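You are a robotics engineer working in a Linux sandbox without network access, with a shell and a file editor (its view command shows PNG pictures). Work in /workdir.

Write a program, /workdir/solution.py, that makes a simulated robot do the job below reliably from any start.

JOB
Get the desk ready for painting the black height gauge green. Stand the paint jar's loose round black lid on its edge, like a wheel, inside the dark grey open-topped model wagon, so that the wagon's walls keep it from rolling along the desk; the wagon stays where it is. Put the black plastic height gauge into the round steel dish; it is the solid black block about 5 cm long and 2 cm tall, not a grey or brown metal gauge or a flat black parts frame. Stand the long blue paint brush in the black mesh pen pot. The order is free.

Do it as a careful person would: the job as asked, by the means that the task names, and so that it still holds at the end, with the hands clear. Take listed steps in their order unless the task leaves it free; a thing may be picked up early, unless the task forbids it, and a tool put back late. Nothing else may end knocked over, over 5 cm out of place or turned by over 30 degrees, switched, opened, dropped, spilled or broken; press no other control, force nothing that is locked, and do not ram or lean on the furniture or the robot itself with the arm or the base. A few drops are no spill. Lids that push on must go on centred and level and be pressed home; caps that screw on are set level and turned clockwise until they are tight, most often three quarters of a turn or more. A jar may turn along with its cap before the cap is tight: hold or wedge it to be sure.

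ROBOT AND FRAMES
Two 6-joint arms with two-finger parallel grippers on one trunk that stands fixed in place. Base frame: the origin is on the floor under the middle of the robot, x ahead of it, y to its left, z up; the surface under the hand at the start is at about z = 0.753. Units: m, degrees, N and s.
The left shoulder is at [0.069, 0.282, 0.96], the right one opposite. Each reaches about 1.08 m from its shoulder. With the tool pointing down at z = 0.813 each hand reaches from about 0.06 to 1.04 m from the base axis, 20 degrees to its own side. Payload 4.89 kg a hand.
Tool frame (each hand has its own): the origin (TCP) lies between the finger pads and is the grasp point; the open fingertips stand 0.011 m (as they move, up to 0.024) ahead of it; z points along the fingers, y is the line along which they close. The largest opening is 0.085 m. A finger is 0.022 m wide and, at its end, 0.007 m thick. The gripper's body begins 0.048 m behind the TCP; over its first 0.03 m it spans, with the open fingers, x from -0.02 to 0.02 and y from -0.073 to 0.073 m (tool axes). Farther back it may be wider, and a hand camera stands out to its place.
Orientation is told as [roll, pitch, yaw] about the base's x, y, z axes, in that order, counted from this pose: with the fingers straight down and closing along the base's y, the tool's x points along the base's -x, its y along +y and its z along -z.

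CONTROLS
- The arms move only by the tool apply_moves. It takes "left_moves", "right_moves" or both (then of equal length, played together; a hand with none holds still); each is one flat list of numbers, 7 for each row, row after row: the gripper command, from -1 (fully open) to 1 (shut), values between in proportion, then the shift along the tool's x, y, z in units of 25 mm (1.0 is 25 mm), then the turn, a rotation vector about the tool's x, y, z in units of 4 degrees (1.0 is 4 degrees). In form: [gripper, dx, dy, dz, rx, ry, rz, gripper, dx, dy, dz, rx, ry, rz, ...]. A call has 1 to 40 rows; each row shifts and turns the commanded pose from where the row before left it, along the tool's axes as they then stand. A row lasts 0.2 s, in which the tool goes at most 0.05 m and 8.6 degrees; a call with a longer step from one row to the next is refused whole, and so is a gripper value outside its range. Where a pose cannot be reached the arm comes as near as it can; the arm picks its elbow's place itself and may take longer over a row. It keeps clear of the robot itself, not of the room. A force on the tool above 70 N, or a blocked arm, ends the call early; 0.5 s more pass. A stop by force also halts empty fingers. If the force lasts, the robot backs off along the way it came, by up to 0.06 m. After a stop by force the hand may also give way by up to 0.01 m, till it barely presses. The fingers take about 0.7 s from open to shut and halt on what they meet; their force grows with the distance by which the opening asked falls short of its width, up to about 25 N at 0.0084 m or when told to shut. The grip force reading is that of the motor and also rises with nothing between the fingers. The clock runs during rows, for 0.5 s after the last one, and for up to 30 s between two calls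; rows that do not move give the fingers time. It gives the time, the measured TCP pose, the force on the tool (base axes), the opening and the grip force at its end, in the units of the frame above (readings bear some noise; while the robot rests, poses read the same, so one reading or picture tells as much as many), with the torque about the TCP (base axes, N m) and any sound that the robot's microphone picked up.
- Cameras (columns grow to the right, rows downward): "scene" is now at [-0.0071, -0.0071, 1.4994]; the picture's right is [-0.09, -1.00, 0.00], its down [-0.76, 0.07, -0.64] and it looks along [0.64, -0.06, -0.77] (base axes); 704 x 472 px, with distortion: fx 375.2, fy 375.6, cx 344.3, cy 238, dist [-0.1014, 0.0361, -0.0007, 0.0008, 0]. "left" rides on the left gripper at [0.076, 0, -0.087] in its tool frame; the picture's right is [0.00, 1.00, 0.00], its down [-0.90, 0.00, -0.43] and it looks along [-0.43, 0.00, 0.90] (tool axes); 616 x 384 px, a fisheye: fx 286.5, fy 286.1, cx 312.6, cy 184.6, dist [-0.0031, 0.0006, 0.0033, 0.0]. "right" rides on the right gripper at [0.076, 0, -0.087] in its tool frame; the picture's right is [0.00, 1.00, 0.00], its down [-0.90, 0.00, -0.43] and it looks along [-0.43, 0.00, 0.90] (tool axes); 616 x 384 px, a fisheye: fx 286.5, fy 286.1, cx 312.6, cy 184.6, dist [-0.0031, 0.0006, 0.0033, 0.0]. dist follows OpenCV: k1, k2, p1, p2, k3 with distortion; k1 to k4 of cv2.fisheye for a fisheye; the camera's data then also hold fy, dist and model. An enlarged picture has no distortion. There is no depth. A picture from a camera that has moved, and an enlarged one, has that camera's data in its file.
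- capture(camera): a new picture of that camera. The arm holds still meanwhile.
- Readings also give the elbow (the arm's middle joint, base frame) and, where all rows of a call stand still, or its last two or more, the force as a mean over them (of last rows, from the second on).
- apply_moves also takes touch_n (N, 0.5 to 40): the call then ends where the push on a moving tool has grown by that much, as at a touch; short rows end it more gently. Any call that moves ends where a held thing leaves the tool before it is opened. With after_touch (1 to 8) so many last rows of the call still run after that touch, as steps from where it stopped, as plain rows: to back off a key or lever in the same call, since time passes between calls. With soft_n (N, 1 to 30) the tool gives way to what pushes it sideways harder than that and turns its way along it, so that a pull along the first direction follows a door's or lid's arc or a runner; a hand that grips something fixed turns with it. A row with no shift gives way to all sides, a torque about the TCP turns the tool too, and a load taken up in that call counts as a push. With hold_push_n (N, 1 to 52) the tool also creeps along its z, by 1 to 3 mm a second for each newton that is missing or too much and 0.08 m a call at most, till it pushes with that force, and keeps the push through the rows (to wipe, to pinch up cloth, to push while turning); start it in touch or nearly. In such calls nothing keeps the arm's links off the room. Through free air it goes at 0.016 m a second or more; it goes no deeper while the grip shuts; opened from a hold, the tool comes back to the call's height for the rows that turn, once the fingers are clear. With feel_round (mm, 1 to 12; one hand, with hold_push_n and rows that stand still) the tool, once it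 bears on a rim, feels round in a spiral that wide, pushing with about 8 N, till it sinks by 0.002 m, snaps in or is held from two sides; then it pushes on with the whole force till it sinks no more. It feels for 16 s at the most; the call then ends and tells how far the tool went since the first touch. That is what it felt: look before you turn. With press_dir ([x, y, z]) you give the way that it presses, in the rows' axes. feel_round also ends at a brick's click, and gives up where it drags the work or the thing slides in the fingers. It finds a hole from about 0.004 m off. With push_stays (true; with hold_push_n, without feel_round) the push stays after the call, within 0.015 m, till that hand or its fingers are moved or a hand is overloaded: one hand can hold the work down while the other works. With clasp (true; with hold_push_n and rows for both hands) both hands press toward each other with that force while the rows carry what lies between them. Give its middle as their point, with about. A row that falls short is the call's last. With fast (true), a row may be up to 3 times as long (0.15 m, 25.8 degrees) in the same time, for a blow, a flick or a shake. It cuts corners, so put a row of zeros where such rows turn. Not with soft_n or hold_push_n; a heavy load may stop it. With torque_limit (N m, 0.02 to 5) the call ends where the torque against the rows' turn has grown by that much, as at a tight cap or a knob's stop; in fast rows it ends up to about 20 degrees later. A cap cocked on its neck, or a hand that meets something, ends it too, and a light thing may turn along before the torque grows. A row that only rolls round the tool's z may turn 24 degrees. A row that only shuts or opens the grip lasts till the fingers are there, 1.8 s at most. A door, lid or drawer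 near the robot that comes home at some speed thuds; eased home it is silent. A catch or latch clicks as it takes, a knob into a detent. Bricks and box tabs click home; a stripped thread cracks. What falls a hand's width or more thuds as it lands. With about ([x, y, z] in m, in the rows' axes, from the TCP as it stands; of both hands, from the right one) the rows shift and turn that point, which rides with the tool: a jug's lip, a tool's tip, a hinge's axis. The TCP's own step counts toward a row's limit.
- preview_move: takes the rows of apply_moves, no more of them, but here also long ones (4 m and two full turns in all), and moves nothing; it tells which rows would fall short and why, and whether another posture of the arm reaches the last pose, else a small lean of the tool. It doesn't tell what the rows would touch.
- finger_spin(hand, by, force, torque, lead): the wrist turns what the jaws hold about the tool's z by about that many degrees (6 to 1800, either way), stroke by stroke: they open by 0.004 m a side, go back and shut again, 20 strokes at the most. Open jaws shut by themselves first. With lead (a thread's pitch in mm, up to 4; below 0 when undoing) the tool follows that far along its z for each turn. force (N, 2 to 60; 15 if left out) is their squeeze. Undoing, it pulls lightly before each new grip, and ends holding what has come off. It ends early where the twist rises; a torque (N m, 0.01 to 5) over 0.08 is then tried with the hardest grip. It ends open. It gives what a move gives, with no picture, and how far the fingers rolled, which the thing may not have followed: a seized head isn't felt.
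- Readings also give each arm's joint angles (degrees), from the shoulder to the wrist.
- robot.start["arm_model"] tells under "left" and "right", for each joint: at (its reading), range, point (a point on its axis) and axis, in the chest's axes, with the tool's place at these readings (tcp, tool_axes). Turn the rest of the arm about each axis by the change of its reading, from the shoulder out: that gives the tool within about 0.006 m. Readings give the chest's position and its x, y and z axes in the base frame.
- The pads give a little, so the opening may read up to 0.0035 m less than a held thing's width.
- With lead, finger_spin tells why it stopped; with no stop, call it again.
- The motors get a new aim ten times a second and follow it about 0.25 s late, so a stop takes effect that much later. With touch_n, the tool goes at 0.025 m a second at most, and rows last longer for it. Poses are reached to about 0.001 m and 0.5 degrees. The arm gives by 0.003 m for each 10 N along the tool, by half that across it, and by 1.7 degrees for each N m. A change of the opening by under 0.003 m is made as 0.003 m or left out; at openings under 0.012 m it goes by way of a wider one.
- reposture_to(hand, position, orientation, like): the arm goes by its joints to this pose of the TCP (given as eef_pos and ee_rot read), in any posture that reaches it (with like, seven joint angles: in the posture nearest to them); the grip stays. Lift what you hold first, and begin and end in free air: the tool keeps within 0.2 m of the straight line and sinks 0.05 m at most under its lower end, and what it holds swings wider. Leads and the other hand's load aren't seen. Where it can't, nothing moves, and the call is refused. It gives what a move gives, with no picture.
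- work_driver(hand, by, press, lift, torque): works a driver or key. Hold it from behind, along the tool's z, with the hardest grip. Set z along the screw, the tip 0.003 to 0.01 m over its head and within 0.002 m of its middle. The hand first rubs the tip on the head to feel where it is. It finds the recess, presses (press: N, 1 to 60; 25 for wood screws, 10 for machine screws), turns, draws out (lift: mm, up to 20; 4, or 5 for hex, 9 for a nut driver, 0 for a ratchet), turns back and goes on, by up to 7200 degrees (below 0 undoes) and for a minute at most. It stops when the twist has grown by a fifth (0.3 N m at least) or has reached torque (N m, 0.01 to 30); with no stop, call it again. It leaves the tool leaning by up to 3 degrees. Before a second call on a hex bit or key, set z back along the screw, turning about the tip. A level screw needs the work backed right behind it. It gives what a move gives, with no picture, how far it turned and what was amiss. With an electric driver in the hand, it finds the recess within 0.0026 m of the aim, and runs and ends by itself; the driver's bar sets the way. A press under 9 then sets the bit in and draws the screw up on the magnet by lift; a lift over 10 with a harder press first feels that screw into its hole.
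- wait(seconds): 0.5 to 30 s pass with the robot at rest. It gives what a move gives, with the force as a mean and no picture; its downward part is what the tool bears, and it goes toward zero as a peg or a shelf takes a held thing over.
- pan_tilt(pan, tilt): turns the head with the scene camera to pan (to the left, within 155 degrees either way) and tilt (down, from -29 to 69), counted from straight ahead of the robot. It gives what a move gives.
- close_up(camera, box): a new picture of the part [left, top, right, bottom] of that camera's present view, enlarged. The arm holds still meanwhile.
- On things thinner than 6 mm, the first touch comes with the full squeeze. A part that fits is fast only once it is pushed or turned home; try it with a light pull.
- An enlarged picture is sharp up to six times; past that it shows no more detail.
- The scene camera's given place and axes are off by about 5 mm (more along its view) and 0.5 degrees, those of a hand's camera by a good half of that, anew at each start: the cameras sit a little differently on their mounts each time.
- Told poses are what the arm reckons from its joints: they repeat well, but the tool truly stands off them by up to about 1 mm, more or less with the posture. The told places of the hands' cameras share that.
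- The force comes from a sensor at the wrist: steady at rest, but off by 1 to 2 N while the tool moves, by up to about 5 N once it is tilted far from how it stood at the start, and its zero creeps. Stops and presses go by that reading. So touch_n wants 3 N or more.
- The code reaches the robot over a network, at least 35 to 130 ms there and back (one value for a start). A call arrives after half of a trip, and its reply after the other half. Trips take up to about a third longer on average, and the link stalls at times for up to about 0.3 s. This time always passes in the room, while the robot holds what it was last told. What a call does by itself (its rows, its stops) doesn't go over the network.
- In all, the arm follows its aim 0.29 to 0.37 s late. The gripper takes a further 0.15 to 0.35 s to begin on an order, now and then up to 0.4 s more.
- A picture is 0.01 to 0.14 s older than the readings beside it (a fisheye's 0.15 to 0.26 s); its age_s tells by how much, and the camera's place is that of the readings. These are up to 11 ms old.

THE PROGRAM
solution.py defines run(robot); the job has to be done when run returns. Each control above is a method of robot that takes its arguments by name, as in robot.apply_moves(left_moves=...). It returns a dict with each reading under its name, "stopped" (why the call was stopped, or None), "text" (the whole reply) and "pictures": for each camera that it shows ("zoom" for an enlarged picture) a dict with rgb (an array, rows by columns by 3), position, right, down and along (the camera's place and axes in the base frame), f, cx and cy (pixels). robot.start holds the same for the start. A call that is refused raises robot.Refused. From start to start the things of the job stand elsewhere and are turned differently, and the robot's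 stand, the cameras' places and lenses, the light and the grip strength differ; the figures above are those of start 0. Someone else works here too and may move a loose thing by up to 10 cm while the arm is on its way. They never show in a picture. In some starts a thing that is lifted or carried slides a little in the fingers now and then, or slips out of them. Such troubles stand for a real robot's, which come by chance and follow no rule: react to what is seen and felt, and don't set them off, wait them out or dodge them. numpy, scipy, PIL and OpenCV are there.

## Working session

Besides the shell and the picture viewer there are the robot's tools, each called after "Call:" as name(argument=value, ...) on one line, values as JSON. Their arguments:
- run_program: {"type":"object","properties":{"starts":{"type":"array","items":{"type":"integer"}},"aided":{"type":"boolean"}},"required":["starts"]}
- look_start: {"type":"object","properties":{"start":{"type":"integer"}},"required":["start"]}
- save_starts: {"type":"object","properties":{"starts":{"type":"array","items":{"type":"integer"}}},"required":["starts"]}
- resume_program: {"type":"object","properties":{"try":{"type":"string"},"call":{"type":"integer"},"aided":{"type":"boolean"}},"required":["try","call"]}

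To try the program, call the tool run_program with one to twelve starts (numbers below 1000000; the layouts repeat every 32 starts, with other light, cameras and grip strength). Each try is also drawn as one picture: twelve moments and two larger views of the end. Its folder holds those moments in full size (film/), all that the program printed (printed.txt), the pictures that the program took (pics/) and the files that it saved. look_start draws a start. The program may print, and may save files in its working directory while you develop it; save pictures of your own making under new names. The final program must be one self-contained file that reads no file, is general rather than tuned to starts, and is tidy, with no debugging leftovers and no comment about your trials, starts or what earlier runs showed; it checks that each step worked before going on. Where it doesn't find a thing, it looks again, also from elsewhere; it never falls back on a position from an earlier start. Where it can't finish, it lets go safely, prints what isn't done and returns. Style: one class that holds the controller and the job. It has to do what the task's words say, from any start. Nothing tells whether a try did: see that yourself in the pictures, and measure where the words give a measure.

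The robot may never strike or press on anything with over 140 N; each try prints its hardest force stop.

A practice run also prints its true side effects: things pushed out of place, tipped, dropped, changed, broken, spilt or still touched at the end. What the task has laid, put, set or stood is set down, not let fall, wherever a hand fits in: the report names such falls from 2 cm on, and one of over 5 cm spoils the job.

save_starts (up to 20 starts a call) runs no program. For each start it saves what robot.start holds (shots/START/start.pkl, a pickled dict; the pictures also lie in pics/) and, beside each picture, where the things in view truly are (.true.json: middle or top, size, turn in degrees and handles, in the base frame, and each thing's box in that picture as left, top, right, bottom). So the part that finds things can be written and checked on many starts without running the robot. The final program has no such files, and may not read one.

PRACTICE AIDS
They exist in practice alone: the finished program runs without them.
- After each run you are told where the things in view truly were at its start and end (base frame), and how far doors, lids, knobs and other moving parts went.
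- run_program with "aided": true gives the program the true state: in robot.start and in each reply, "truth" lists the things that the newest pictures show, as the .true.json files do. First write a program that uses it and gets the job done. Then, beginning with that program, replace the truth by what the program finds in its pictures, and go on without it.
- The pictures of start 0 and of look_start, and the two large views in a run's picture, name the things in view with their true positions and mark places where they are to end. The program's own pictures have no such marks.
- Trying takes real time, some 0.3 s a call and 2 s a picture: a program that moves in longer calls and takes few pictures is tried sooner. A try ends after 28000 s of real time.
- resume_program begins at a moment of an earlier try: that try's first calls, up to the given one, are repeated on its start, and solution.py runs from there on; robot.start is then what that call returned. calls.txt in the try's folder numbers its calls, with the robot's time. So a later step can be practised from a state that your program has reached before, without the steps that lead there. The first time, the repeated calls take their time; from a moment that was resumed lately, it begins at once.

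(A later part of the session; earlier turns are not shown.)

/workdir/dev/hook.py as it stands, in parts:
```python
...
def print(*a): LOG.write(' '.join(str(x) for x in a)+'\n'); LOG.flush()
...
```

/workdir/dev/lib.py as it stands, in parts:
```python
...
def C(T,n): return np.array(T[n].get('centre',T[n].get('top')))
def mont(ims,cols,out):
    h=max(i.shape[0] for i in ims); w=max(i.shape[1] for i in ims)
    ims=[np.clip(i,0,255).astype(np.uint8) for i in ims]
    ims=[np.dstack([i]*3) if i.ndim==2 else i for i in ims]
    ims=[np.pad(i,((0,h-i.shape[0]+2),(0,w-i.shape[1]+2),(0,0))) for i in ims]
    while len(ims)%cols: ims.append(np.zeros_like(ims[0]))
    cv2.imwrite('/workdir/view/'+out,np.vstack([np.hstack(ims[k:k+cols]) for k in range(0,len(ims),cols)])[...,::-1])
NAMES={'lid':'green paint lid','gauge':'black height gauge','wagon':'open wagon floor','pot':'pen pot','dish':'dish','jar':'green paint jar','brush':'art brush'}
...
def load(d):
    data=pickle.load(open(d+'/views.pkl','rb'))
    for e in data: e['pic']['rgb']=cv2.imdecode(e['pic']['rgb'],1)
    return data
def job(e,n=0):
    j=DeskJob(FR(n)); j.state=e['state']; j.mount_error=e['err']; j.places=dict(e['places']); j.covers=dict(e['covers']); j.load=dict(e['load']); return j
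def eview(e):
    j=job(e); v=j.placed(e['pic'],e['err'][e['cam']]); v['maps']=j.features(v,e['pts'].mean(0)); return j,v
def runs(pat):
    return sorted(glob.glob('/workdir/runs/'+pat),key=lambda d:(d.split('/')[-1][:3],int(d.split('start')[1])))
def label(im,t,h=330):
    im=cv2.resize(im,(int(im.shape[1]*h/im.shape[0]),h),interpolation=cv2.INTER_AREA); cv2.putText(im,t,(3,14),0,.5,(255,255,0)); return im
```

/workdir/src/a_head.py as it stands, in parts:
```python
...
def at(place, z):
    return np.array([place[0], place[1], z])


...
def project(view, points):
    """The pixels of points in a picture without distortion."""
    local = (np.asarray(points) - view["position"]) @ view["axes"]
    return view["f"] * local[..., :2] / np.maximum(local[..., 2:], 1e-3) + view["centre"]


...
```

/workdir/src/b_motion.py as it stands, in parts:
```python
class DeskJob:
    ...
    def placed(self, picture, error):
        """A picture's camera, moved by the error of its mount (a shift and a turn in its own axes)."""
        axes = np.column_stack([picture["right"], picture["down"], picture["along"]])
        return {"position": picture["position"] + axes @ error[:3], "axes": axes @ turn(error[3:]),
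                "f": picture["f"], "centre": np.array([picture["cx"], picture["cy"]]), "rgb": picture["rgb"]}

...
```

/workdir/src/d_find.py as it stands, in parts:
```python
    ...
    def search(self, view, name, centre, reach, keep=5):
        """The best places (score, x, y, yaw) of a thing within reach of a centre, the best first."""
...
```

View /workdir/start0/pics/000_scene.png

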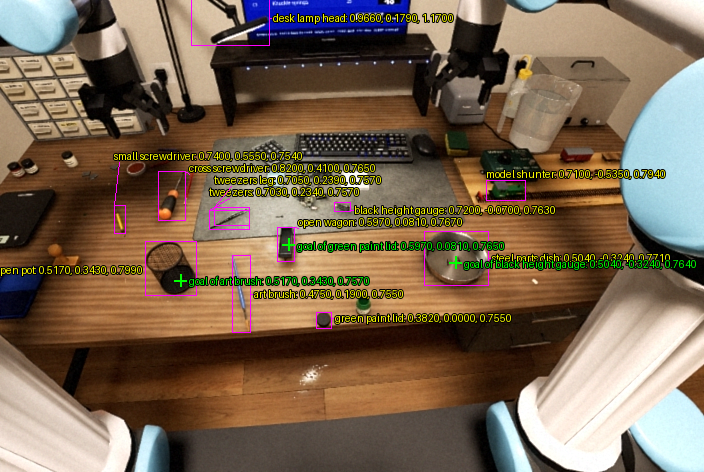

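```bash
cd /workdir && ls runs/007_start1 runs/007_start1/film; cat runs/007_start1/printed.txt | head -30; for s in 1 3 4 7; do echo "== $s"; cat runs/007_start$s/log.txt | cut -c1-170 | head -70; done
```

```text
runs/007_start1:
calls.txt
film
film.png
log.txt
pics
printed.txt
solution.py
views.pkl

runs/007_start1/film:
00_0s.png
01_19s.png
02_39s.png
03_66s.png
04_84s.png
05_102s.png
06_127s.png
07_151s.png
08_182s.png
09_228s.png
10_272s.png
11_317s.png
== 1
[4 5s] see scene wagon 0.94 (0.559 0.169 -1) err +6.8 +0.6 +0
[7 5s] see scene pot 1.09 (0.456 0.321 0) err +7.8 +1.4 +0
[23 38s] cal [ 0.72 -0.08  0.75] {'left': [-3.1, 0.9, 3.8, -3.3, -0.6, -0.4], 'right': [2.5, -0.2, 3.6, -3.5, -1.0, -0.7], 'scene': [0.2, 2.2, -2.0, -5.2, -0.0, 1.6]}
[25 38s] see scene wagon 0.94 (0.551 0.169 -1) err -0.9 +0.6 -0
[27 38s] see scene pot 1.05 (0.449 0.321 0) err +0.8 +0.9 +0
[29 38s] see scene dish 0.88 (0.545 -0.388 0) err -2.5 +0.3 +0
[30 38s] see scene jar 0.87 (0.435 0.065 0) err -1.0 +2.0 +0
[31 38s] see scene lid 0.94 (0.380 0.002 0) err -2.2 +2.0 +0
[32 38s] see scene brush 0.93 (0.439 0.251 -0) err -1.3 +1.1 -0
[35 38s] see scene gauge 0.95 (0.816 -0.243 113) err -5.7 +1.4 -0
[38 50s] see right lid 0.88 (0.381 -0.000 0) err -1.4 -0.0 +0
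[40 54s] feel right short 0.7 [0.38  0.    0.775]
[42 58s] shut right 0.0318
[48 74s] feel left short 0.5 [0.54  0.099 0.843]
[49 76s] shut left 0.0107
[51 80s] released right
[54 87s] see left wagon 0.91 (0.550 0.168 179) err -2.0 +0.0 -0
[57 95s] feel left short 7.2 [0.55  0.167 0.807]
[59 99s] released left
[65 102s] see scene wagon 0.72 (0.572 0.168 179) err +20.5 +0.4 +0
[66 102s] see scene pot 1.05 (0.449 0.321 0) err +1.0 +1.0 +0
[67 102s] see scene dish 0.89 (0.545 -0.388 0) err -2.5 +0.3 +0
[68 102s] see scene jar 0.87 (0.435 0.065 0) err -1.2 +1.6 +0
[69 102s] see scene brush 0.92 (0.439 0.251 0) err -0.8 +1.2 +0
[71 102s] see scene gauge 0.96 (0.816 -0.243 113) err -5.8 +1.4 -0
[75 112s] see right gauge 0.88 (0.824 -0.242 117) err +1.7 +2.2 +4
[77 118s] feel right short 1.6 [ 0.823 -0.242  0.782]
[79 121s] shut right 0.0166
   ! stopped 81 stopped in row 14 (right hand): the held thing left the tool; the commanded pose is now the measured one
Trying again: the right hand stopped: stopped in row 14 (right hand): the held thing left the tool; the commanded pose is now the measured one.
[84 132s] released right
[89 136s] see scene pot 1.03 (0.449 0.322 0) err +1.2 +1.6 +0
[90 136s] see scene dish 0.85 (0.547 -0.387 0) err -0.7 +0.7 +0
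[91 136s] see scene jar 0.87 (0.435 0.065 0) err -1.2 +1.6 +0
[92 136s] see scene brush 0.92 (0.439 0.251 0) err -0.8 +1.2 +0
[108 136s] see scene gauge 0.72 (0.328 0.515 -0) err -289.7 +861.0 +14
Trying again: the right hand has no room to work.
[115 148s] see scene wagon 0.72 (0.572 0.168 179) err +20.5 +0.4 +0
[116 148s] see scene pot 1.04 (0.449 0.321 0) err +1.2 +1.1 +0
[117 148s] see scene dish 0.86 (0.546 -0.388 0) err -1.9 +0.1 +0
[118 148s] see scene jar 0.87 (0.435 0.065 0) err -1.2 +1.6 +0
[119 148s] see scene brush 0.92 (0.439 0.251 0) err -0.8 +1.2 +0
[121 148s] see scene gauge 0.72 (0.327 0.515 -0) err -291.1 +861.0 +14
Trying again: the right hand has no room to work.
[124 154s] see scene wagon 0.73 (0.572 0.168 179) err +20.5 +0.4 +0
[125 154s] see scene pot 1.03 (0.449 0.322 0) err +1.2 +1.6 +0
[126 154s] see scene dish 0.87 (0.546 -0.388 0) err -1.9 +0.1 +0
[127 154s] see scene jar 0.87 (0.435 0.065 0) err -1.2 +1.6 +0
[128 154s] see scene brush 0.92 (0.439 0.251 0) err -0.8 +1.2 +0
[129 154s] see scene gauge 0.72 (0.327 0.515 -0) err -290.7 +861.0 +14
Trying again: the right hand has no room to work.
[132 159s] see scene wagon 0.73 (0.573 0.168 179) err +20.6 +0.4 +0
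[133 159s] see scene pot 1.04 (0.449 0.321 0) err +0.9 +1.3 +0
[134 159s] see scene dish 0.86 (0.546 -0.388 0) err -1.7 +0.1 +0
[135 159s] see scene jar 0.87 (0.435 0.065 0) err -1.2 +1.6 +0
[136 159s] see scene brush 0.92 (0.439 0.251 0) err -0.8 +1.2 +0
[137 159s] see scene gauge 0.72 (0.327 0.515 -0) err -290.9 +861.0 +14
[140 167s] see left brush 0.87 (0.446 0.250 0) err +6.2 +0.2 +0
[142 171s] see left brush 0.88 (0.439 0.250 0) err -0.6 +0.2 +0
[144 176s] see left brush 0.86 (0.439 0.250 -0) err -1.2 +0.2 -0
[146 180s] feel left short 0.6 [0.372 0.25  0.775]
[148 183s] shut left 0.0052
   ! stopped 150 stopped in row 8 (left hand): the held thing left the tool; the commanded pose is now the measured one
Trying again: the left hand stopped: stopped in row 8 (left hand): the held thing left the tool; the commanded pose is now the measured one.
[153 193s] released left
[158 196s] see scene pot 1.04 (0.449 0.321 0) err +0.9 +1.4 +0
[159 196s] see scene dish 0.86 (0.546 -0.388 0) err -1.6 +0.4 +0
[160 196s] see scene jar 0.87 (0.435 0.065 0) err -1.2 +1.6 +0
[161 196s] see scene brush 0.92 (0.438 0.254 0) err +3.5 +1.1 +0
[163 196s] see scene gauge 0.72 (0.327 0.515 180) err -291.0 +861.0 +14
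== 3
[4 5s] see scene wagon 0.95 (0.497 0.066 23) err -0.0 -7.8 -0
[7 5s] see scene pot 1.04 (0.598 0.436 0) err -0.6 -11.8 +0
[23 38s] cal [ 0.7  -0.09  0.75] {'left': [2.9, 2.0, 1.3, -0.5, -1.9, -0.4], 'right': [3.4, -1.1, 5.0, -3.9, 3.6, 0.2], 'scene': [-2.3, 0.2, -1.9, 0.7, -6.9, -2.9]}
[25 38s] see scene wagon 0.93 (0.499 0.075 23) err +2.1 +1.3 +0
[27 38s] see scene pot 0.99 (0.598 0.447 0) err -1.4 -0.6 +0
[29 38s] see scene dish 1.08 (0.485 -0.322 0) err +0.3 +0.7 +0
[30 38s] see scene jar 0.80 (0.555 -0.134 0) err +0.0 +1.6 +0
[31 38s] see scene lid 0.95 (0.382 0.001 0) err +0.2 +0.8 +0
[32 38s] see scene brush 0.92 (0.440 0.189 335) err -0.6 +1.0 -0
[35 38s] see scene gauge 0.92 (0.658 -0.205 108) err -4.2 -2.5 +1
[38 49s] see right lid 0.84 (0.382 -0.001 0) err -0.4 -0.8 +0
[40 54s] feel right short 1.0 [ 0.381 -0.001  0.775]
[42 57s] shut right 0.032
[48 73s] feel left short 0.8 [0.503 0.019 0.844]
[49 74s] shut left 0.0112
[51 78s] released right
[54 86s] see left wagon 0.83 (0.496 0.074 23) err -1.1 -0.3 +0
[57 94s] feel left short 7.1 [0.496 0.074 0.807]
[59 98s] released left
[65 101s] see scene pot 0.99 (0.597 0.447 0) err -1.6 -0.8 +0
[66 101s] see scene dish 1.07 (0.485 -0.322 0) err +0.3 +0.6 +0
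[67 101s] see scene jar 0.80 (0.555 -0.134 0) err +0.0 +1.6 +0
[68 101s] see scene brush 0.94 (0.440 0.189 335) err -0.6 +0.7 -0
[70 101s] see scene gauge 0.92 (0.658 -0.205 107) err -4.1 -2.7 +0
   ~ truth black height gauge [0.662, -0.202, 0.763] -> [0.691, -0.248, 0.763] 102.0 0
[74 111s] see right gauge None 
[75 111s] see right gauge None 
Trying again: the gauge is no longer where it was.
[77 116s] released right
[82 119s] see scene pot 0.98 (0.597 0.447 0) err -1.8 -0.7 +0
[83 119s] see scene dish 1.06 (0.485 -0.322 0) err +0.2 +0.8 +0
[84 119s] see scene jar 0.80 (0.555 -0.134 0) err +0.0 +1.6 +0
[85 119s] see scene brush 0.92 (0.440 0.189 335) err -1.1 +1.0 -0
[87 119s] see scene gauge 0.90 (0.687 -0.250 101) err -4.4 -1.6 -1
[90 128s] see right gauge 0.93 (0.691 -0.248 102) err +0.4 +0.5 +0
[92 134s] feel right short 1.4 [ 0.691 -0.248  0.779]
[94 136s] shut right 0.0196
[97 143s] see right dish 1.09 (0.485 -0.323 0) err +0.2 +0.3 +0
Trying again: the gauge is not properly in the right hand.
[104 158s] feel right short 23.9 [ 0.532 -0.21   0.792]
[106 162s] released right
[111 166s] see scene pot 0.98 (0.597 0.447 0) err -1.8 -0.7 +0
[112 166s] see scene dish 1.08 (0.485 -0.322 0) err +0.3 +0.9 +0
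[113 166s] see scene jar 0.80 (0.555 -0.134 0) err +0.0 +1.6 +0
[114 166s] see scene brush 0.94 (0.440 0.189 335) err -0.6 +0.7 -0
[129 166s] see scene gauge 0.71 (0.327 0.522 -0) err -202.0 +731.7 +90
Trying again: the right hand has no room to work.
[136 178s] see scene pot 0.98 (0.597 0.447 0) err -1.6 -0.8 +0
[137 178s] see scene dish 1.07 (0.485 -0.322 0) err -0.1 +0.9 +0
[138 178s] see scene jar 0.80 (0.555 -0.134 0) err +0.0 +1.6 +0
[139 178s] see scene brush 0.94 (0.440 0.189 335) err -0.6 +0.7 -0
[141 178s] see scene gauge 0.72 (0.328 0.522 180) err -201.4 +731.5 +90
Trying again: the right hand has no room to work.
[144 184s] see scene pot 0.99 (0.597 0.447 0) err -1.6 -1.0 +0
[145 184s] see scene dish 1.07 (0.485 -0.322 0) err -0.1 +0.9 +0
[146 184s] see scene jar 0.80 (0.555 -0.134 0) err +0.0 +1.6 +0
[147 184s] see scene brush 0.94 (0.440 0.189 335) err -0.6 +0.7 -0
[148 184s] see scene gauge 0.72 (0.328 0.521 180) err -201.4 +731.5 +90
[151 195s] see left brush 1.00 (0.442 0.188 334) err +1.2 -0.1 -1
[153 199s] feel left short 0.8 [0.463 0.177 0.776]
[155 202s] shut left 0.0092
[158 211s] held [-0.136  0.     0.025] [ 1.     0.    -0.023]
[159 211s] see scene pot 0.97 (0.598 0.447 0) err -1.2 -0.6 +0
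[162 223s] feel left short 4.7 [0.603 0.441 0.892]
[164 227s] released left
[169 235s] end cpu 34
== 4
[4 5s] see scene wagon 0.94 (0.467 -0.100 120) err +5.0 -7.4 -1
[7 5s] see scene pot 1.05 (0.566 0.422 0) err +4.4 -11.4 +0
[23 37s] cal [ 0.66 -0.14  0.75] {'left': [-1.5, -1.0, 1.5, -0.5, 1.0, 0.4], 'right': [-1.9, -2.8, -1.7, 0.2, -2.6, -0.9], 'scene': [-2.7, 1.0, -0.6, -4.1, -5.2, -0.9]}
[25 37s] see scene wagon 0.95 (0.463 -0.093 121) err +0.8 -0.0 -0
[27 37s] see scene pot 0.99 (0.561 0.429 0) err -0.5 -4.1 +0
[29 37s] see scene dish 1.01 (0.504 -0.526 0) err +0.5 +3.1 +0
[30 37s] see scene jar 0.71 (0.564 -0.030 0) err +0.2 -0.2 +0
[31 37s] see scene lid 0.93 (0.333 -0.051 0) err +1.3 -1.0 +0
[32 37s] see scene brush 0.92 (0.357 0.352 289) err +2.6 -2.2 +1
[48 37s] see scene gauge 0.70 (0.608 -0.205 61) err -7.1 -0.3 -1
[51 56s] see left lid None 
[52 56s] see left lid None 
Trying again: the lid is no longer where it was.
[55 62s] released left
[58 66s] see scene wagon 0.95 (0.463 -0.093 120) err +0.6 +0.3 -1
[60 66s] see scene pot 0.98 (0.562 0.429 0) err -0.4 -4.1 +0
[62 66s] see scene dish 1.03 (0.503 -0.526 0) err +0.2 +3.3 +0
[63 66s] see scene jar 0.72 (0.564 -0.030 0) err +0.2 -0.3 +0
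[64 66s] see scene lid 0.93 (0.333 -0.051 0) err +1.2 -1.1 +0
[65 66s] see scene brush 0.93 (0.356 0.351 289) err +2.5 -2.6 +1
[81 66s] see scene gauge 0.79 (0.608 -0.204 72) err -6.9 +1.3 +10
[84 82s] see left lid None 
[85 82s] see left lid None 
Trying again: the lid is no longer where it was.
[88 88s] released left
[91 92s] see scene wagon 0.95 (0.463 -0.093 120) err +0.7 +0.0 -1
[93 92s] see scene pot 1.01 (0.561 0.429 0) err -0.7 -4.2 +0
[95 92s] see scene dish 1.01 (0.503 -0.526 0) err +0.2 +3.1 +0
[96 92s] see scene jar 0.72 (0.565 -0.030 0) err +0.5 +0.0 +0
[97 92s] see scene lid 0.92 (0.333 -0.051 0) err +1.2 -0.9 +0
[98 92s] see scene brush 0.92 (0.356 0.352 289) err +2.4 -2.3 +1
[114 92s] see scene gauge 0.77 (0.609 -0.207 64) err -6.5 -2.0 +2
[117 107s] see left lid None 
[118 107s] see left lid None 
Trying again: the lid is no longer where it was.
[121 113s] released left
[124 117s] see scene wagon 0.95 (0.463 -0.093 120) err +0.7 +0.0 -1
[126 117s] see scene pot 1.00 (0.561 0.429 0) err -0.5 -4.1 +0
[128 117s] see scene dish 1.02 (0.503 -0.526 0) err +0.3 +3.2 +0
[129 117s] see scene jar 0.72 (0.564 -0.030 0) err +0.2 -0.3 +0
[130 117s] see scene lid 0.93 (0.333 -0.051 0) err +1.3 -1.0 +0
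[131 117s] see scene brush 0.94 (0.356 0.351 288) err +1.7 -2.9 +0
[147 117s] see scene gauge 0.79 (0.608 -0.204 71) err -7.1 +0.8 +9
[150 133s] see left lid None 
[151 133s] see left lid None 
Trying again: the lid is no longer where it was.
[154 139s] released left
[157 143s] see scene wagon 0.95 (0.463 -0.093 120) err +0.7 +0.1 -1
[159 143s] see scene pot 1.00 (0.561 0.429 0) err -0.6 -4.2 +0
[161 143s] see scene dish 1.02 (0.503 -0.527 0) err +0.1 +2.1 +0
[162 143s] see scene jar 0.72 (0.564 -0.030 0) err +0.2 -0.3 +0
[163 143s] see scene lid 0.93 (0.333 -0.051 0) err +1.3 -1.2 +0
[164 143s] see scene brush 0.93 (0.356 0.351 289) err +2.5 -2.6 +1
[180 143s] see scene gauge 0.78 (0.608 -0.204 71) err -7.0 +1.0 +9
[184 158s] see right gauge 0.93 (0.611 -0.211 64) err -3.7 -5.8 +2
   ~ truth black height gauge [0.615, -0.205, 0.763] -> [0.684, -0.215, 0.763] 59.0 0
[186 164s] feel right short 0.8 [ 0.612 -0.211  0.78 ]
[188 167s] shut right 0.0
Trying again: the gauge is not properly in the right hand.
[191 173s] released right
[194 177s] see scene wagon 0.95 (0.463 -0.093 121) err +0.8 +0.0 -0
[196 177s] see scene pot 1.01 (0.562 0.429 0) err -0.5 -4.4 +0
[198 177s] see scene dish 1.01 (0.504 -0.526 0) err +0.8 +3.0 +0
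[199 177s] see scene jar 0.72 (0.564 -0.030 0) err +0.1 -0.1 +0
[200 177s] see scene lid 0.92 (0.333 -0.051 0) err +1.2 -1.1 +0
[201 177s] see scene brush 0.92 (0.356 0.352 289) err +2.4 -2.3 +1
[217 177s] see scene gauge 0.79 (0.678 -0.215 60) err -6.5 -0.3 +1
[221 192s] see right gauge 0.95 (0.683 -0.217 59) err -1.4 -2.3 +0
[223 198s] feel right short 0.9 [ 0.683 -0.218  0.781]
[225 201s] shut right 0.016
== 7
[7 8s] see scene wagon 0.87 (0.611 0.118 8) err -1.9 -2.4 +0
[10 8s] see scene pot 0.99 (0.618 0.405 0) err -6.8 -8.1 +0
[26 42s] cal [ 0.75 -0.02  0.75] {'left': [-3.2, -1.8, 0.3, 0.0, 0.2, -1.6], 'right': [0.7, 1.0, 2.8, 1.7, -2.1, 0.9], 'scene': [-0.4, -0.2, -2.8, 2.2, -0.9, 2.1]}
[28 42s] see scene wagon 0.87 (0.615 0.120 8) err +2.0 -0.4 +0
[30 42s] see scene pot 1.02 (0.622 0.409 0) err -2.6 -4.4 +0
[32 42s] see scene dish 1.05 (0.499 -0.389 0) err +0.2 +3.0 +0
[33 42s] see scene jar 0.90 (0.468 -0.143 0) err -0.2 +0.4 +0
[34 42s] see scene lid 0.94 (0.432 0.050 0) err +0.5 -0.3 +0
[35 42s] see scene brush 0.93 (0.512 0.130 274) err +0.0 +0.0 +0
[51 42s] see scene gauge 0.75 (0.768 -0.183 34) err -6.0 +2.7 +0
[54 60s] see right lid 0.85 (0.432 0.049 0) err +0.3 -0.7 +0
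[56 65s] feel right short 0.8 [0.433 0.049 0.774]
[58 68s] shut right 0.032
[64 84s] feel left short 0.6 [0.592 0.059 0.844]
[65 85s] shut left 0.0109
[67 89s] released right
[70 97s] see left wagon 0.90 (0.613 0.120 8) err -0.2 -0.4 +0
[73 104s] feel left short 8.0 [0.613 0.12  0.808]
[75 109s] released left
[81 112s] see scene pot 1.05 (0.622 0.409 0) err -2.7 -4.3 +0
[82 112s] see scene dish 1.06 (0.499 -0.389 0) err +0.2 +3.0 +0
[83 112s] see scene jar 0.89 (0.468 -0.143 0) err -0.4 +0.4 +0
[84 112s] see scene brush 0.95 (0.512 0.130 274) err +0.0 -0.3 +0
[100 112s] see scene gauge 0.76 (0.768 -0.183 34) err -6.1 +2.5 +0
[104 128s] see right gauge 0.97 (0.773 -0.187 33) err -0.8 -0.9 -1
[106 134s] feel right short 0.7 [ 0.773 -0.187  0.781]
[108 137s] shut right 0.0165
   ! stopped 109 stopped in row 7 (right hand): the held thing left the tool; the commanded pose is now the measured one
Trying again: the right hand stopped: stopped in row 7 (right hand): the held thing left the tool; the commanded pose is now the measured one.
[112 145s] released right
[117 149s] see scene pot 1.04 (0.622 0.409 0) err -2.7 -4.3 +0
[118 149s] see scene dish 1.06 (0.499 -0.389 0) err +0.0 +3.0 +0
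[119 149s] see scene jar 0.90 (0.468 -0.143 0) err -0.4 +0.4 +0
[120 149s] see scene brush 0.94 (0.512 0.130 274) err +0.0 -0.1 +0
[136 149s] see scene gauge 0.67 (0.517 -0.448 157) err -258.4 -260.6 -56
Trying again: the right hand has no room to work.
[143 162s] see scene pot 1.04 (0.622 0.409 0) err -2.7 -4.1 +0
[144 162s] see scene dish 1.07 (0.499 -0.389 0) err +0.1 +2.9 +0
[145 162s] see scene jar 0.90 (0.468 -0.143 0) err -0.4 +0.4 +0
[146 162s] see scene brush 0.95 (0.512 0.129 274) err +0.0 -0.7 +0
[162 162s] see scene gauge 0.66 (0.516 -0.447 153) err -258.6 -260.3 -60
Trying again: the right hand has no room to work.
[165 174s] see scene pot 1.05 (0.622 0.409 0) err -2.7 -4.3 +0
[166 174s] see scene dish 1.06 (0.499 -0.389 0) err +0.0 +3.0 +0
[167 174s] see scene jar 0.90 (0.468 -0.143 0) err -0.4 +0.4 +0
[168 174s] see scene brush 0.95 (0.512 0.130 274) err +0.0 -0.4 +0
[169 174s] see scene gauge 0.65 (0.516 -0.448 158) err -259.1 -260.6 -55
Trying again: the right hand has no room to work.
[172 181s] see scene pot 1.04 (0.622 0.409 0) err -2.7 -4.3 +0
[173 181s] see scene dish 1.06 (0.499 -0.389 0) err +0.0 +2.8 +0
[174 181s] see scene jar 0.90 (0.468 -0.143 0) err -0.4 +0.4 +0
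[175 181s] see scene brush 0.94 (0.512 0.130 274) err +0.0 -0.4 +0
[176 181s] see scene gauge 0.65 (0.517 -0.447 155) err -257.9 -260.5 -58
[179 191s] see left brush 0.88 (0.514 0.127 274) err +1.6 -2.8 -0
[181 196s] feel left short 1.0 [0.515 0.104 0.775]
[183 199s] shut left 0.0092
[186 207s] held [0.026 0.    0.023] [-1.    0.    0.01]
[187 207s] see scene pot 1.01 (0.623 0.409 0) err -2.3 -4.3 +0
Trying again: the left hand has no clear way.
[192 223s] feel left short 7.9 [0.493 0.3   0.775]
[194 227s] released left
[199 231s] see scene pot 1.04 (0.622 0.409 0) err -2.8 -4.1 +0
[200 231s] see scene dish 1.05 (0.499 -0.390 0) err +0.2 +2.1 +0
[201 231s] see scene jar 0.90 (0.468 -0.143 0) err -0.4 +0.4 +0
[202 231s] see scene brush 0.89 (0.493 0.325 270) err -0.2 -0.5 +0
[218 231s] see scene gauge 0.66 (0.517 -0.447 154) err -258.5 -260.2 -59
[221 246s] see left brush 0.89 (0.493 0.326 270) err +0.2 +0.5 -0
[223 251s] feel left short 1.2 [0.494 0.302 0.775]
[225 254s] shut left 0.0092
[228 262s] held [-0.137  0.     0.027] [ 0.999  0.    -0.033]
```

```bash
cd /workdir && cat shots/0/pics/*scene.true.json 2>/dev/null | python3 -c "
import json,sys
d=json.load(sys.stdin)
for t in (d if isinstance(d,list) else d.get('things',d)): print(t)
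" | cut -c1-260; ls shots/0 shots/0/pics | head; cat dev/t_h.py; cat dev/t_g.py
```

```text
{'name': 'green paint lid', 'centre': [0.382, 0.0, 0.755], 'size': [0.032, 0.032, 0.011], 'yaw': -90.0, 'tilt': 0, 'foot_top_z': [0.75, 0.761], 'box': [316, 312, 331, 328]}
{'name': 'open wagon floor', 'top': [0.597, 0.081, 0.765], 'size': [0.082, 0.028], 'yaw': -3.0}
{'name': 'black height gauge', 'centre': [0.72, -0.07, 0.763], 'size': [0.044, 0.02, 0.02], 'yaw': 57.0, 'tilt': 0, 'foot_top_z': [0.753, 0.773], 'box': [334, 202, 350, 211]}
{'name': 'dish', 'top': [0.504, -0.324, 0.764], 'size': [0.094, 0.094], 'yaw': -31.0}
{'name': 'art brush', 'centre': [0.475, 0.19, 0.755], 'size': [0.225, 0.009, 0.01], 'yaw': -165.0, 'tilt': 0, 'foot_top_z': [0.75, 0.76], 'box': [232, 255, 250, 332]}
{'name': 'pen pot', 'centre': [0.517, 0.343, 0.799], 'size': [0.08, 0.08, 0.098], 'yaw': -153.0, 'tilt': 0, 'foot_top_z': [0.75, 0.848], 'box': [145, 241, 196, 295]}
{'name': 'tweezers', 'centre': [0.703, 0.234, 0.757], 'size': [0.12, 0.006, 0.009], 'yaw': -58.0, 'tilt': 0, 'foot_top_z': [0.753, 0.762], 'box': [209, 210, 249, 229]}
{'name': 'tweezers leg', 'centre': [0.705, 0.239, 0.757], 'moves': 'turns', 'axis': [0.0, 0.0, -1.0], 'pivot': [0.681, 0.274, 0.757], 'now': -0.0, 'shut_open': [0.0, 5.0], 'box': [214, 207, 249, 225]}
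{'name': 'sprue offcut', 'centre': [0.502, -0.309, 0.765], 'size': [0.018, 0.007, 0.002], 'yaw': -11.0, 'tilt': 0, 'foot_top_z': [0.764, 0.766]}
{'name': 'desk lamp head', 'centre': [0.966, 0.179, 1.17], 'handles': [[1.078, 0.284, 1.229]], 'moves': 'turns', 'axis': [-0.69, 0.73, 0.0], 'pivot': [1.2, 0.4, 1.27], 'now': -0.0, 'shut_open': [-25.0, 50.0], 'box': [191, -13, 269, 45]}
{'name': 'sprue offcut', 'centre': [0.505, -0.339, 0.765], 'size': [0.024, 0.007, 0.002], 'yaw': 4.0, 'tilt': 0, 'foot_top_z': [0.764, 0.766]}
{'name': 'steel parts dish', 'centre': [0.504, -0.324, 0.771], 'size': [0.15, 0.146, 0.042], 'yaw': -31.0, 'tilt': 0, 'foot_top_z': [0.75, 0.792], 'box': [424, 231, 488, 285]}
{'name': 'cross screwdriver', 'centre': [0.82, 0.41, 0.765], 'size': [0.204, 0.034, 0.031], 'yaw': -4.0, 'tilt': 0, 'foot_top_z': [0.75, 0.781], 'handles': [[0.764, 0.414, 0.765]], 'box': [158, 171, 185, 220]}
{'name': 'open wagon', 'centre': [0.597, 0.081, 0.767], 'size': [0.101, 0.032, 0.025], 'yaw': -3.0, 'tilt': 0, 'foot_top_z': [0.754, 0.779], 'box': [277, 227, 294, 261]}
{'name': 'model shunter', 'centre': [0.71, -0.535, 0.794], 'size': [0.113, 0.033, 0.043], 'yaw': -90.0, 'tilt': 0, 'foot_top_z': [0.773, 0.816], 'box': [486, 180, 525, 200]}
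{'name': 'small screwdriver', 'centre': [0.74, 0.555, 0.754], 'size': [0.124, 0.011, 0.009], 'yaw': 28.0, 'tilt': 1, 'foot_top_z': [0.748, 0.759], 'box': [114, 205, 125, 233]}
shots/0:
pics
start.pkl

shots/0/pics:
000_left.json
000_left.png
000_left.true.json
000_right.json
000_right.png
from lib import *
ims=[]
for d in runs('007*'):
    for e in load(d):
        if 'stow_gauge' in e['stack'] and e['cam']=='right' and e['load']['right'] is not None:
            j=job(e); v=j.placed(e['pic'],e['err']['right']); p,R=j.pose('right')
            u=project(v,p+R[:,2]*0.015).astype(int); im=np.pad(v['rgb'],((150,150),(150,150),(0,0)))[u[1]+150-90:u[1]+150+90,u[0]+150-90:u[0]+150+90]
            im=(255*(im/255.)**0.6).astype(np.uint8)
            ims.append(label(im,d.split('/')[-1][-8:]+' %d %.4f'%(e['call'],e['state']['right_opening']),360))
mont(ims,4,'b.png')
from lib import *
ims=[]
for n,d,j,T,data in sets():
    c=C(T,NAMES['gauge']); out=f'{n:2d}'
    k=0
    for tag,cam,p,pose,op in data:
        if tag=='cal' and (cam=='scene' or pose[0][2]>0.9):
            v=mkview(j,cam,p,pose,op,np.array([0.72,-0.05,MAT])); f=j.search(v,'gauge',(0.72,-0.05),0.22,keep=8)
            good=[g for g in f if apart(g[1:3],c)<0.02]; bad=[g for g in f if apart(g[1:3],c)>=0.02]
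            out+=' | %s %s bad %s'%(cam[0],'%.2f'%good[0][0] if good else '  - ',' '.join('%.2f@%.2f,%.2f'%b[:3] for b in bad[:2]))
            if n in(0,13,15) and cam!='left':
                im=v['rgb'].copy()
                for g in f[:5]:
                    u=project(v,at(g[1:3],MAT+.01)); cv2.putText(im,'%.2f'%g[0],tuple(int(x) for x in u),0,.6,(255,0,0),2)
                ims.append(im)
    print(out)
mont(ims,3,'a.png')
```

```bash
cd /workdir/dev && cat > t_gv.py <<'EOF'
from lib import *
ims=[]
for d in runs('00[67]*'):
    for e in load(d):
        if 'stow_gauge' in e['stack'] and e['cam']!='scene' and e['load'][e['cam']] is None and 'a_stow' not in e['stack']:
            j=job(e); v=j.placed(e['pic'],e['err'][e['cam']]); c=C(e['truth'],NAMES['gauge'])
            u=project(v,c).astype(int); r=int(v['f']*0.04/np.linalg.norm(c-v['position']))
            im=np.pad(v['rgb'],((400,400),(400,400),(0,0)))[u[1]+400-r:u[1]+400+r,u[0]+400-r:u[0]+400+r]
            if im.size==0: continue
            im=(255*(im/255.)**0.6).astype(np.uint8)
            ims.append(label(im,d.split('/')[-1][-8:]+' %d'%(e['call']),300))
mont(ims[:15],5,'b.png')
EOF
python3 t_gv.py
```

```text
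(no output)
```

View /workdir/view/b.png

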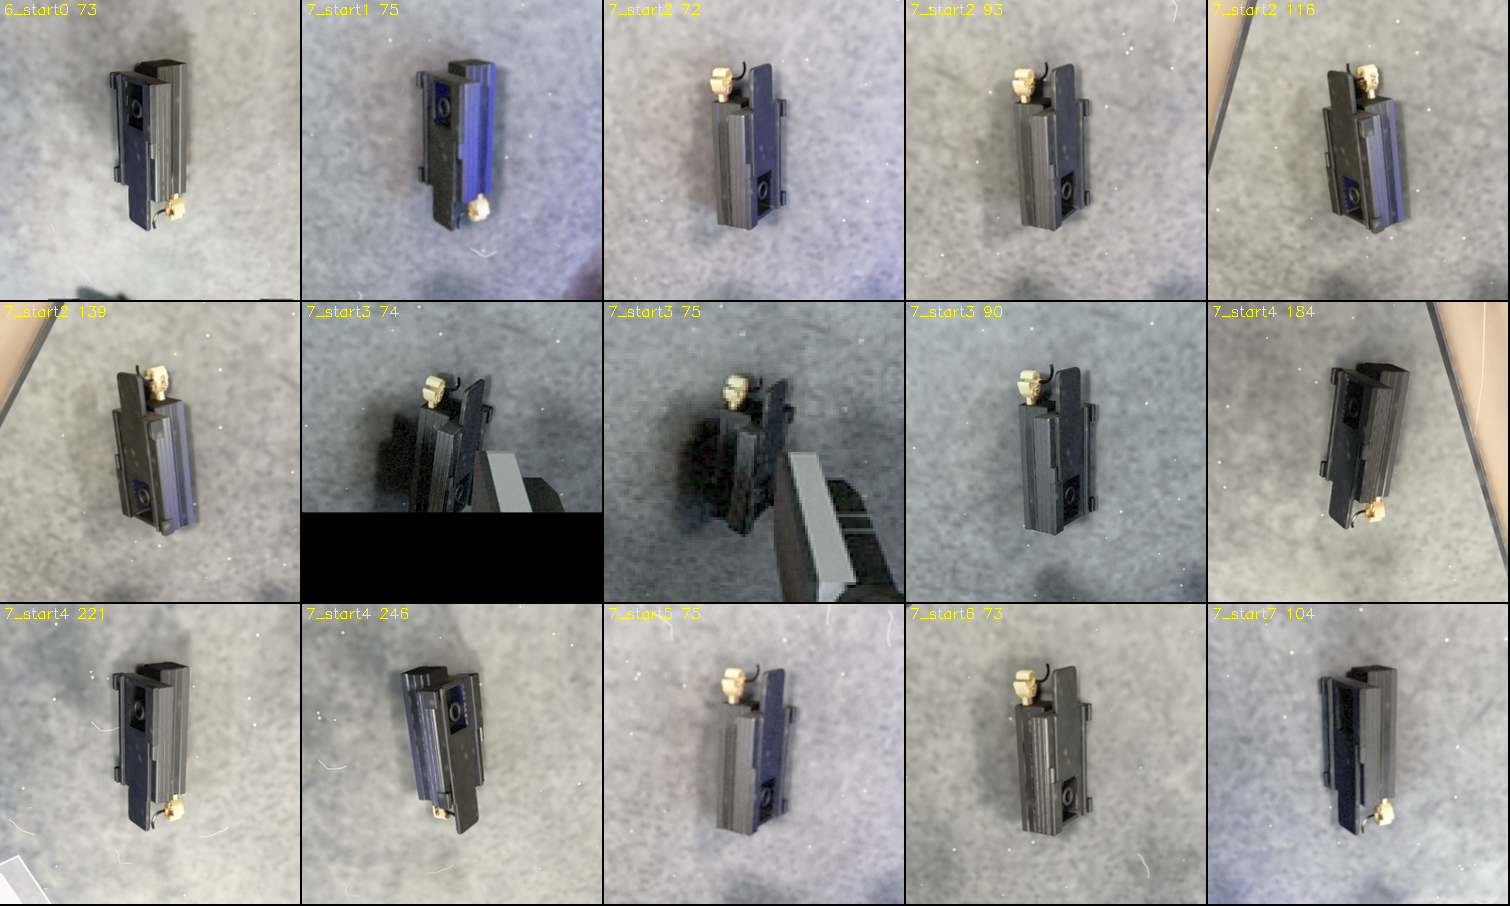

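```bash
cd /workdir/dev && cat > t_lv.py <<'EOF'
from lib import *
ims=[];ims2=[]
for d in runs('00[67]*'):
    try: data=load(d)
    except Exception: continue
    first=True
    for e in data:
        if 'a_stow' in e['stack'] and 'stow_lid' in e['stack'] or (e['cam']=='scene' and e['stack']==[] or ('view' not in e['stack'] and 'calibrate' not in e['stack'] and 'a_stow' not in e['stack'] and first)):
            if e['cam']=='scene': first=False
            j=job(e); v=j.placed(e['pic'],e['err'][e['cam']]); c=at(e['places']['wagon'],0.78)
            u=project(v,c).astype(int); r=int(v['f']*0.06/np.linalg.norm(c-v['position']))
            im=np.pad(v['rgb'],((400,400),(400,400),(0,0)))[u[1]+400-r:u[1]+400+r,u[0]+400-r:u[0]+400+r]
            if im.size==0: continue
            im=(255*(im/255.)**0.6).astype(np.uint8)
            ims.append(label(im,d.split('/')[-1][-8:]+' %d'%(e['call']),250))
mont(ims[:24],6,'b.png')
EOF
python3 t_lv.py
```

```text
(no output)
```

View /workdir/view/b.png

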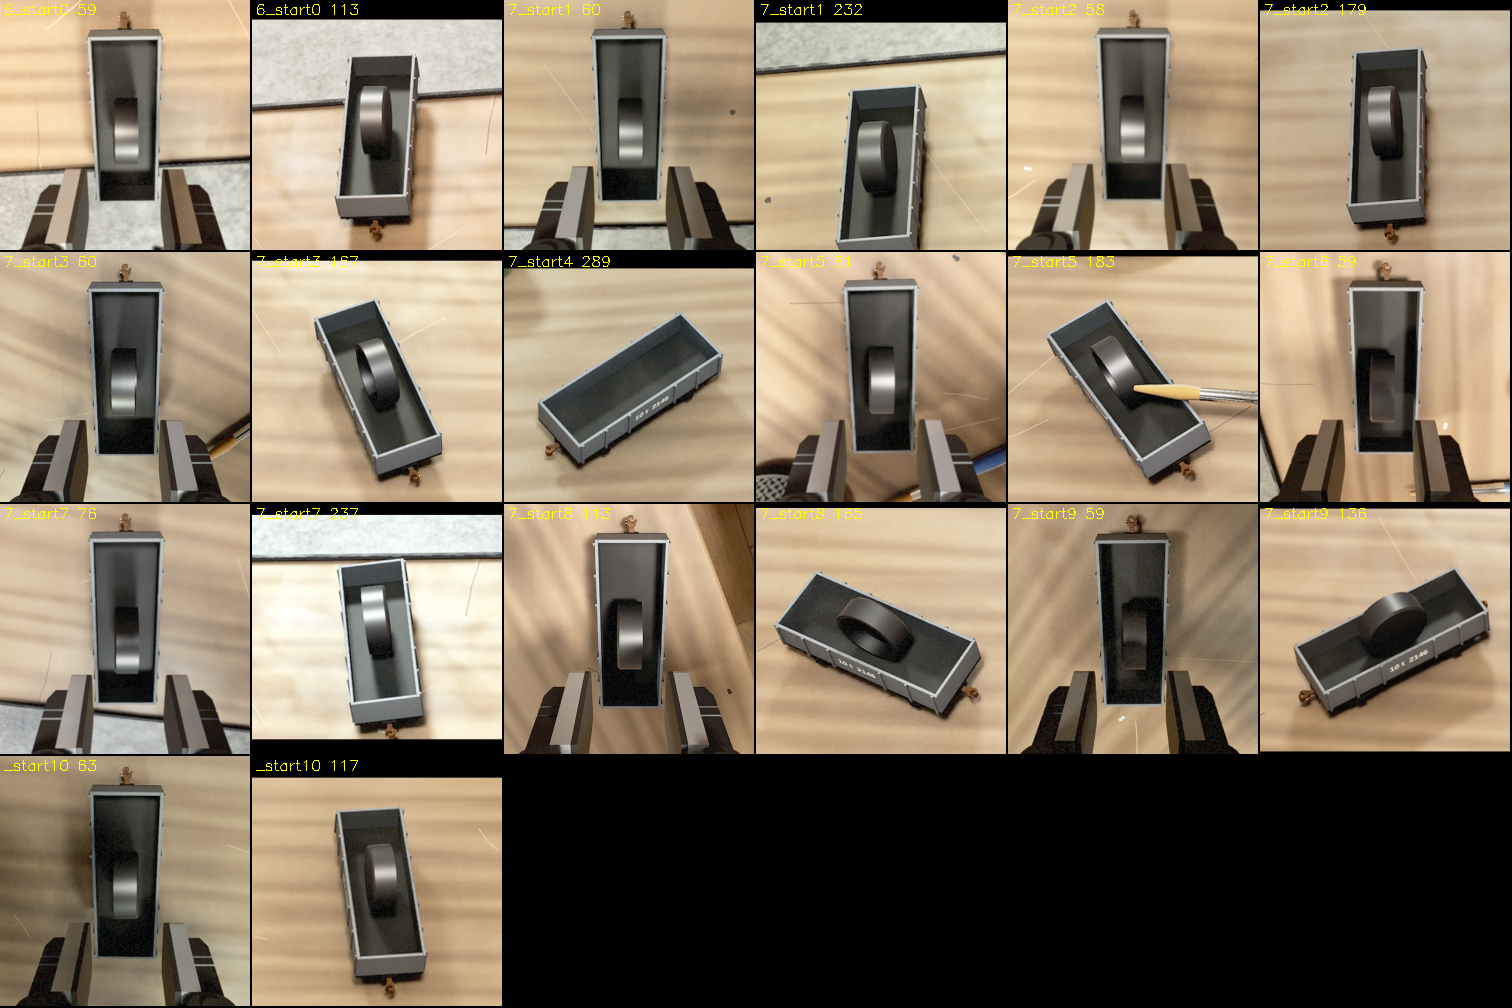

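```bash
cd /workdir/dev && cat > t_lid.py <<'EOF'
from lib import *
ims=[];seen={}
for d in runs(sys.argv[1] if len(sys.argv)>1 else '00[67]*'):
    try: data=load(d)
    except Exception: continue
    for e in data:
        if 'stow_lid' in e['stack'] and 'pick' in e['stack'] and e['cam']!='scene' and seen.get(d,0)<1:
            seen[d]=seen.get(d,0)+1
            j,v=eview(e); c=C(e['truth'],NAMES['lid'])
            f=j.search(v,'lid',c[:2],0.025,keep=1)
            print(d[-10:],e['call'],'%.2f %+.1f %+.1f'%(f[0][0],(f[0][1]-c[0])*1e3,(f[0][2]-c[1])*1e3) if f else None)
            ims+= [label(v['rgb'],d[-8:],200),label(np.dstack([np.nan_to_num(v['maps']['black'],nan=.5)*255]*3).astype(np.uint8),'black',200),label(np.dstack([np.clip(np.nan_to_num(v['maps']['warm'])*400+60,0,255)]*3).astype(np.uint8),'warm',200)]
mont(ims,6,'b.png')
EOF
python3 t_lid.py
```

```text
006_start0 37 0.73 +0.4 +0.4
007_start1 38 0.86 +0.5 -0.3
007_start2 36 0.77 -1.2 -0.8
007_start3 38 0.84 -0.2 -0.6
007_start4 51 0.28 +8.4 +0.1
007_start5 39 0.76 -0.6 +0.6
007_start6 37 0.77 -0.2 -1.0
007_start7 54 0.85 +0.3 -0.7
007_start8 36 0.58 -1.2 +0.0
007_start9 37 0.83 +0.4 +0.0
07_start10 41 0.96 -1.0 -0.2
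```

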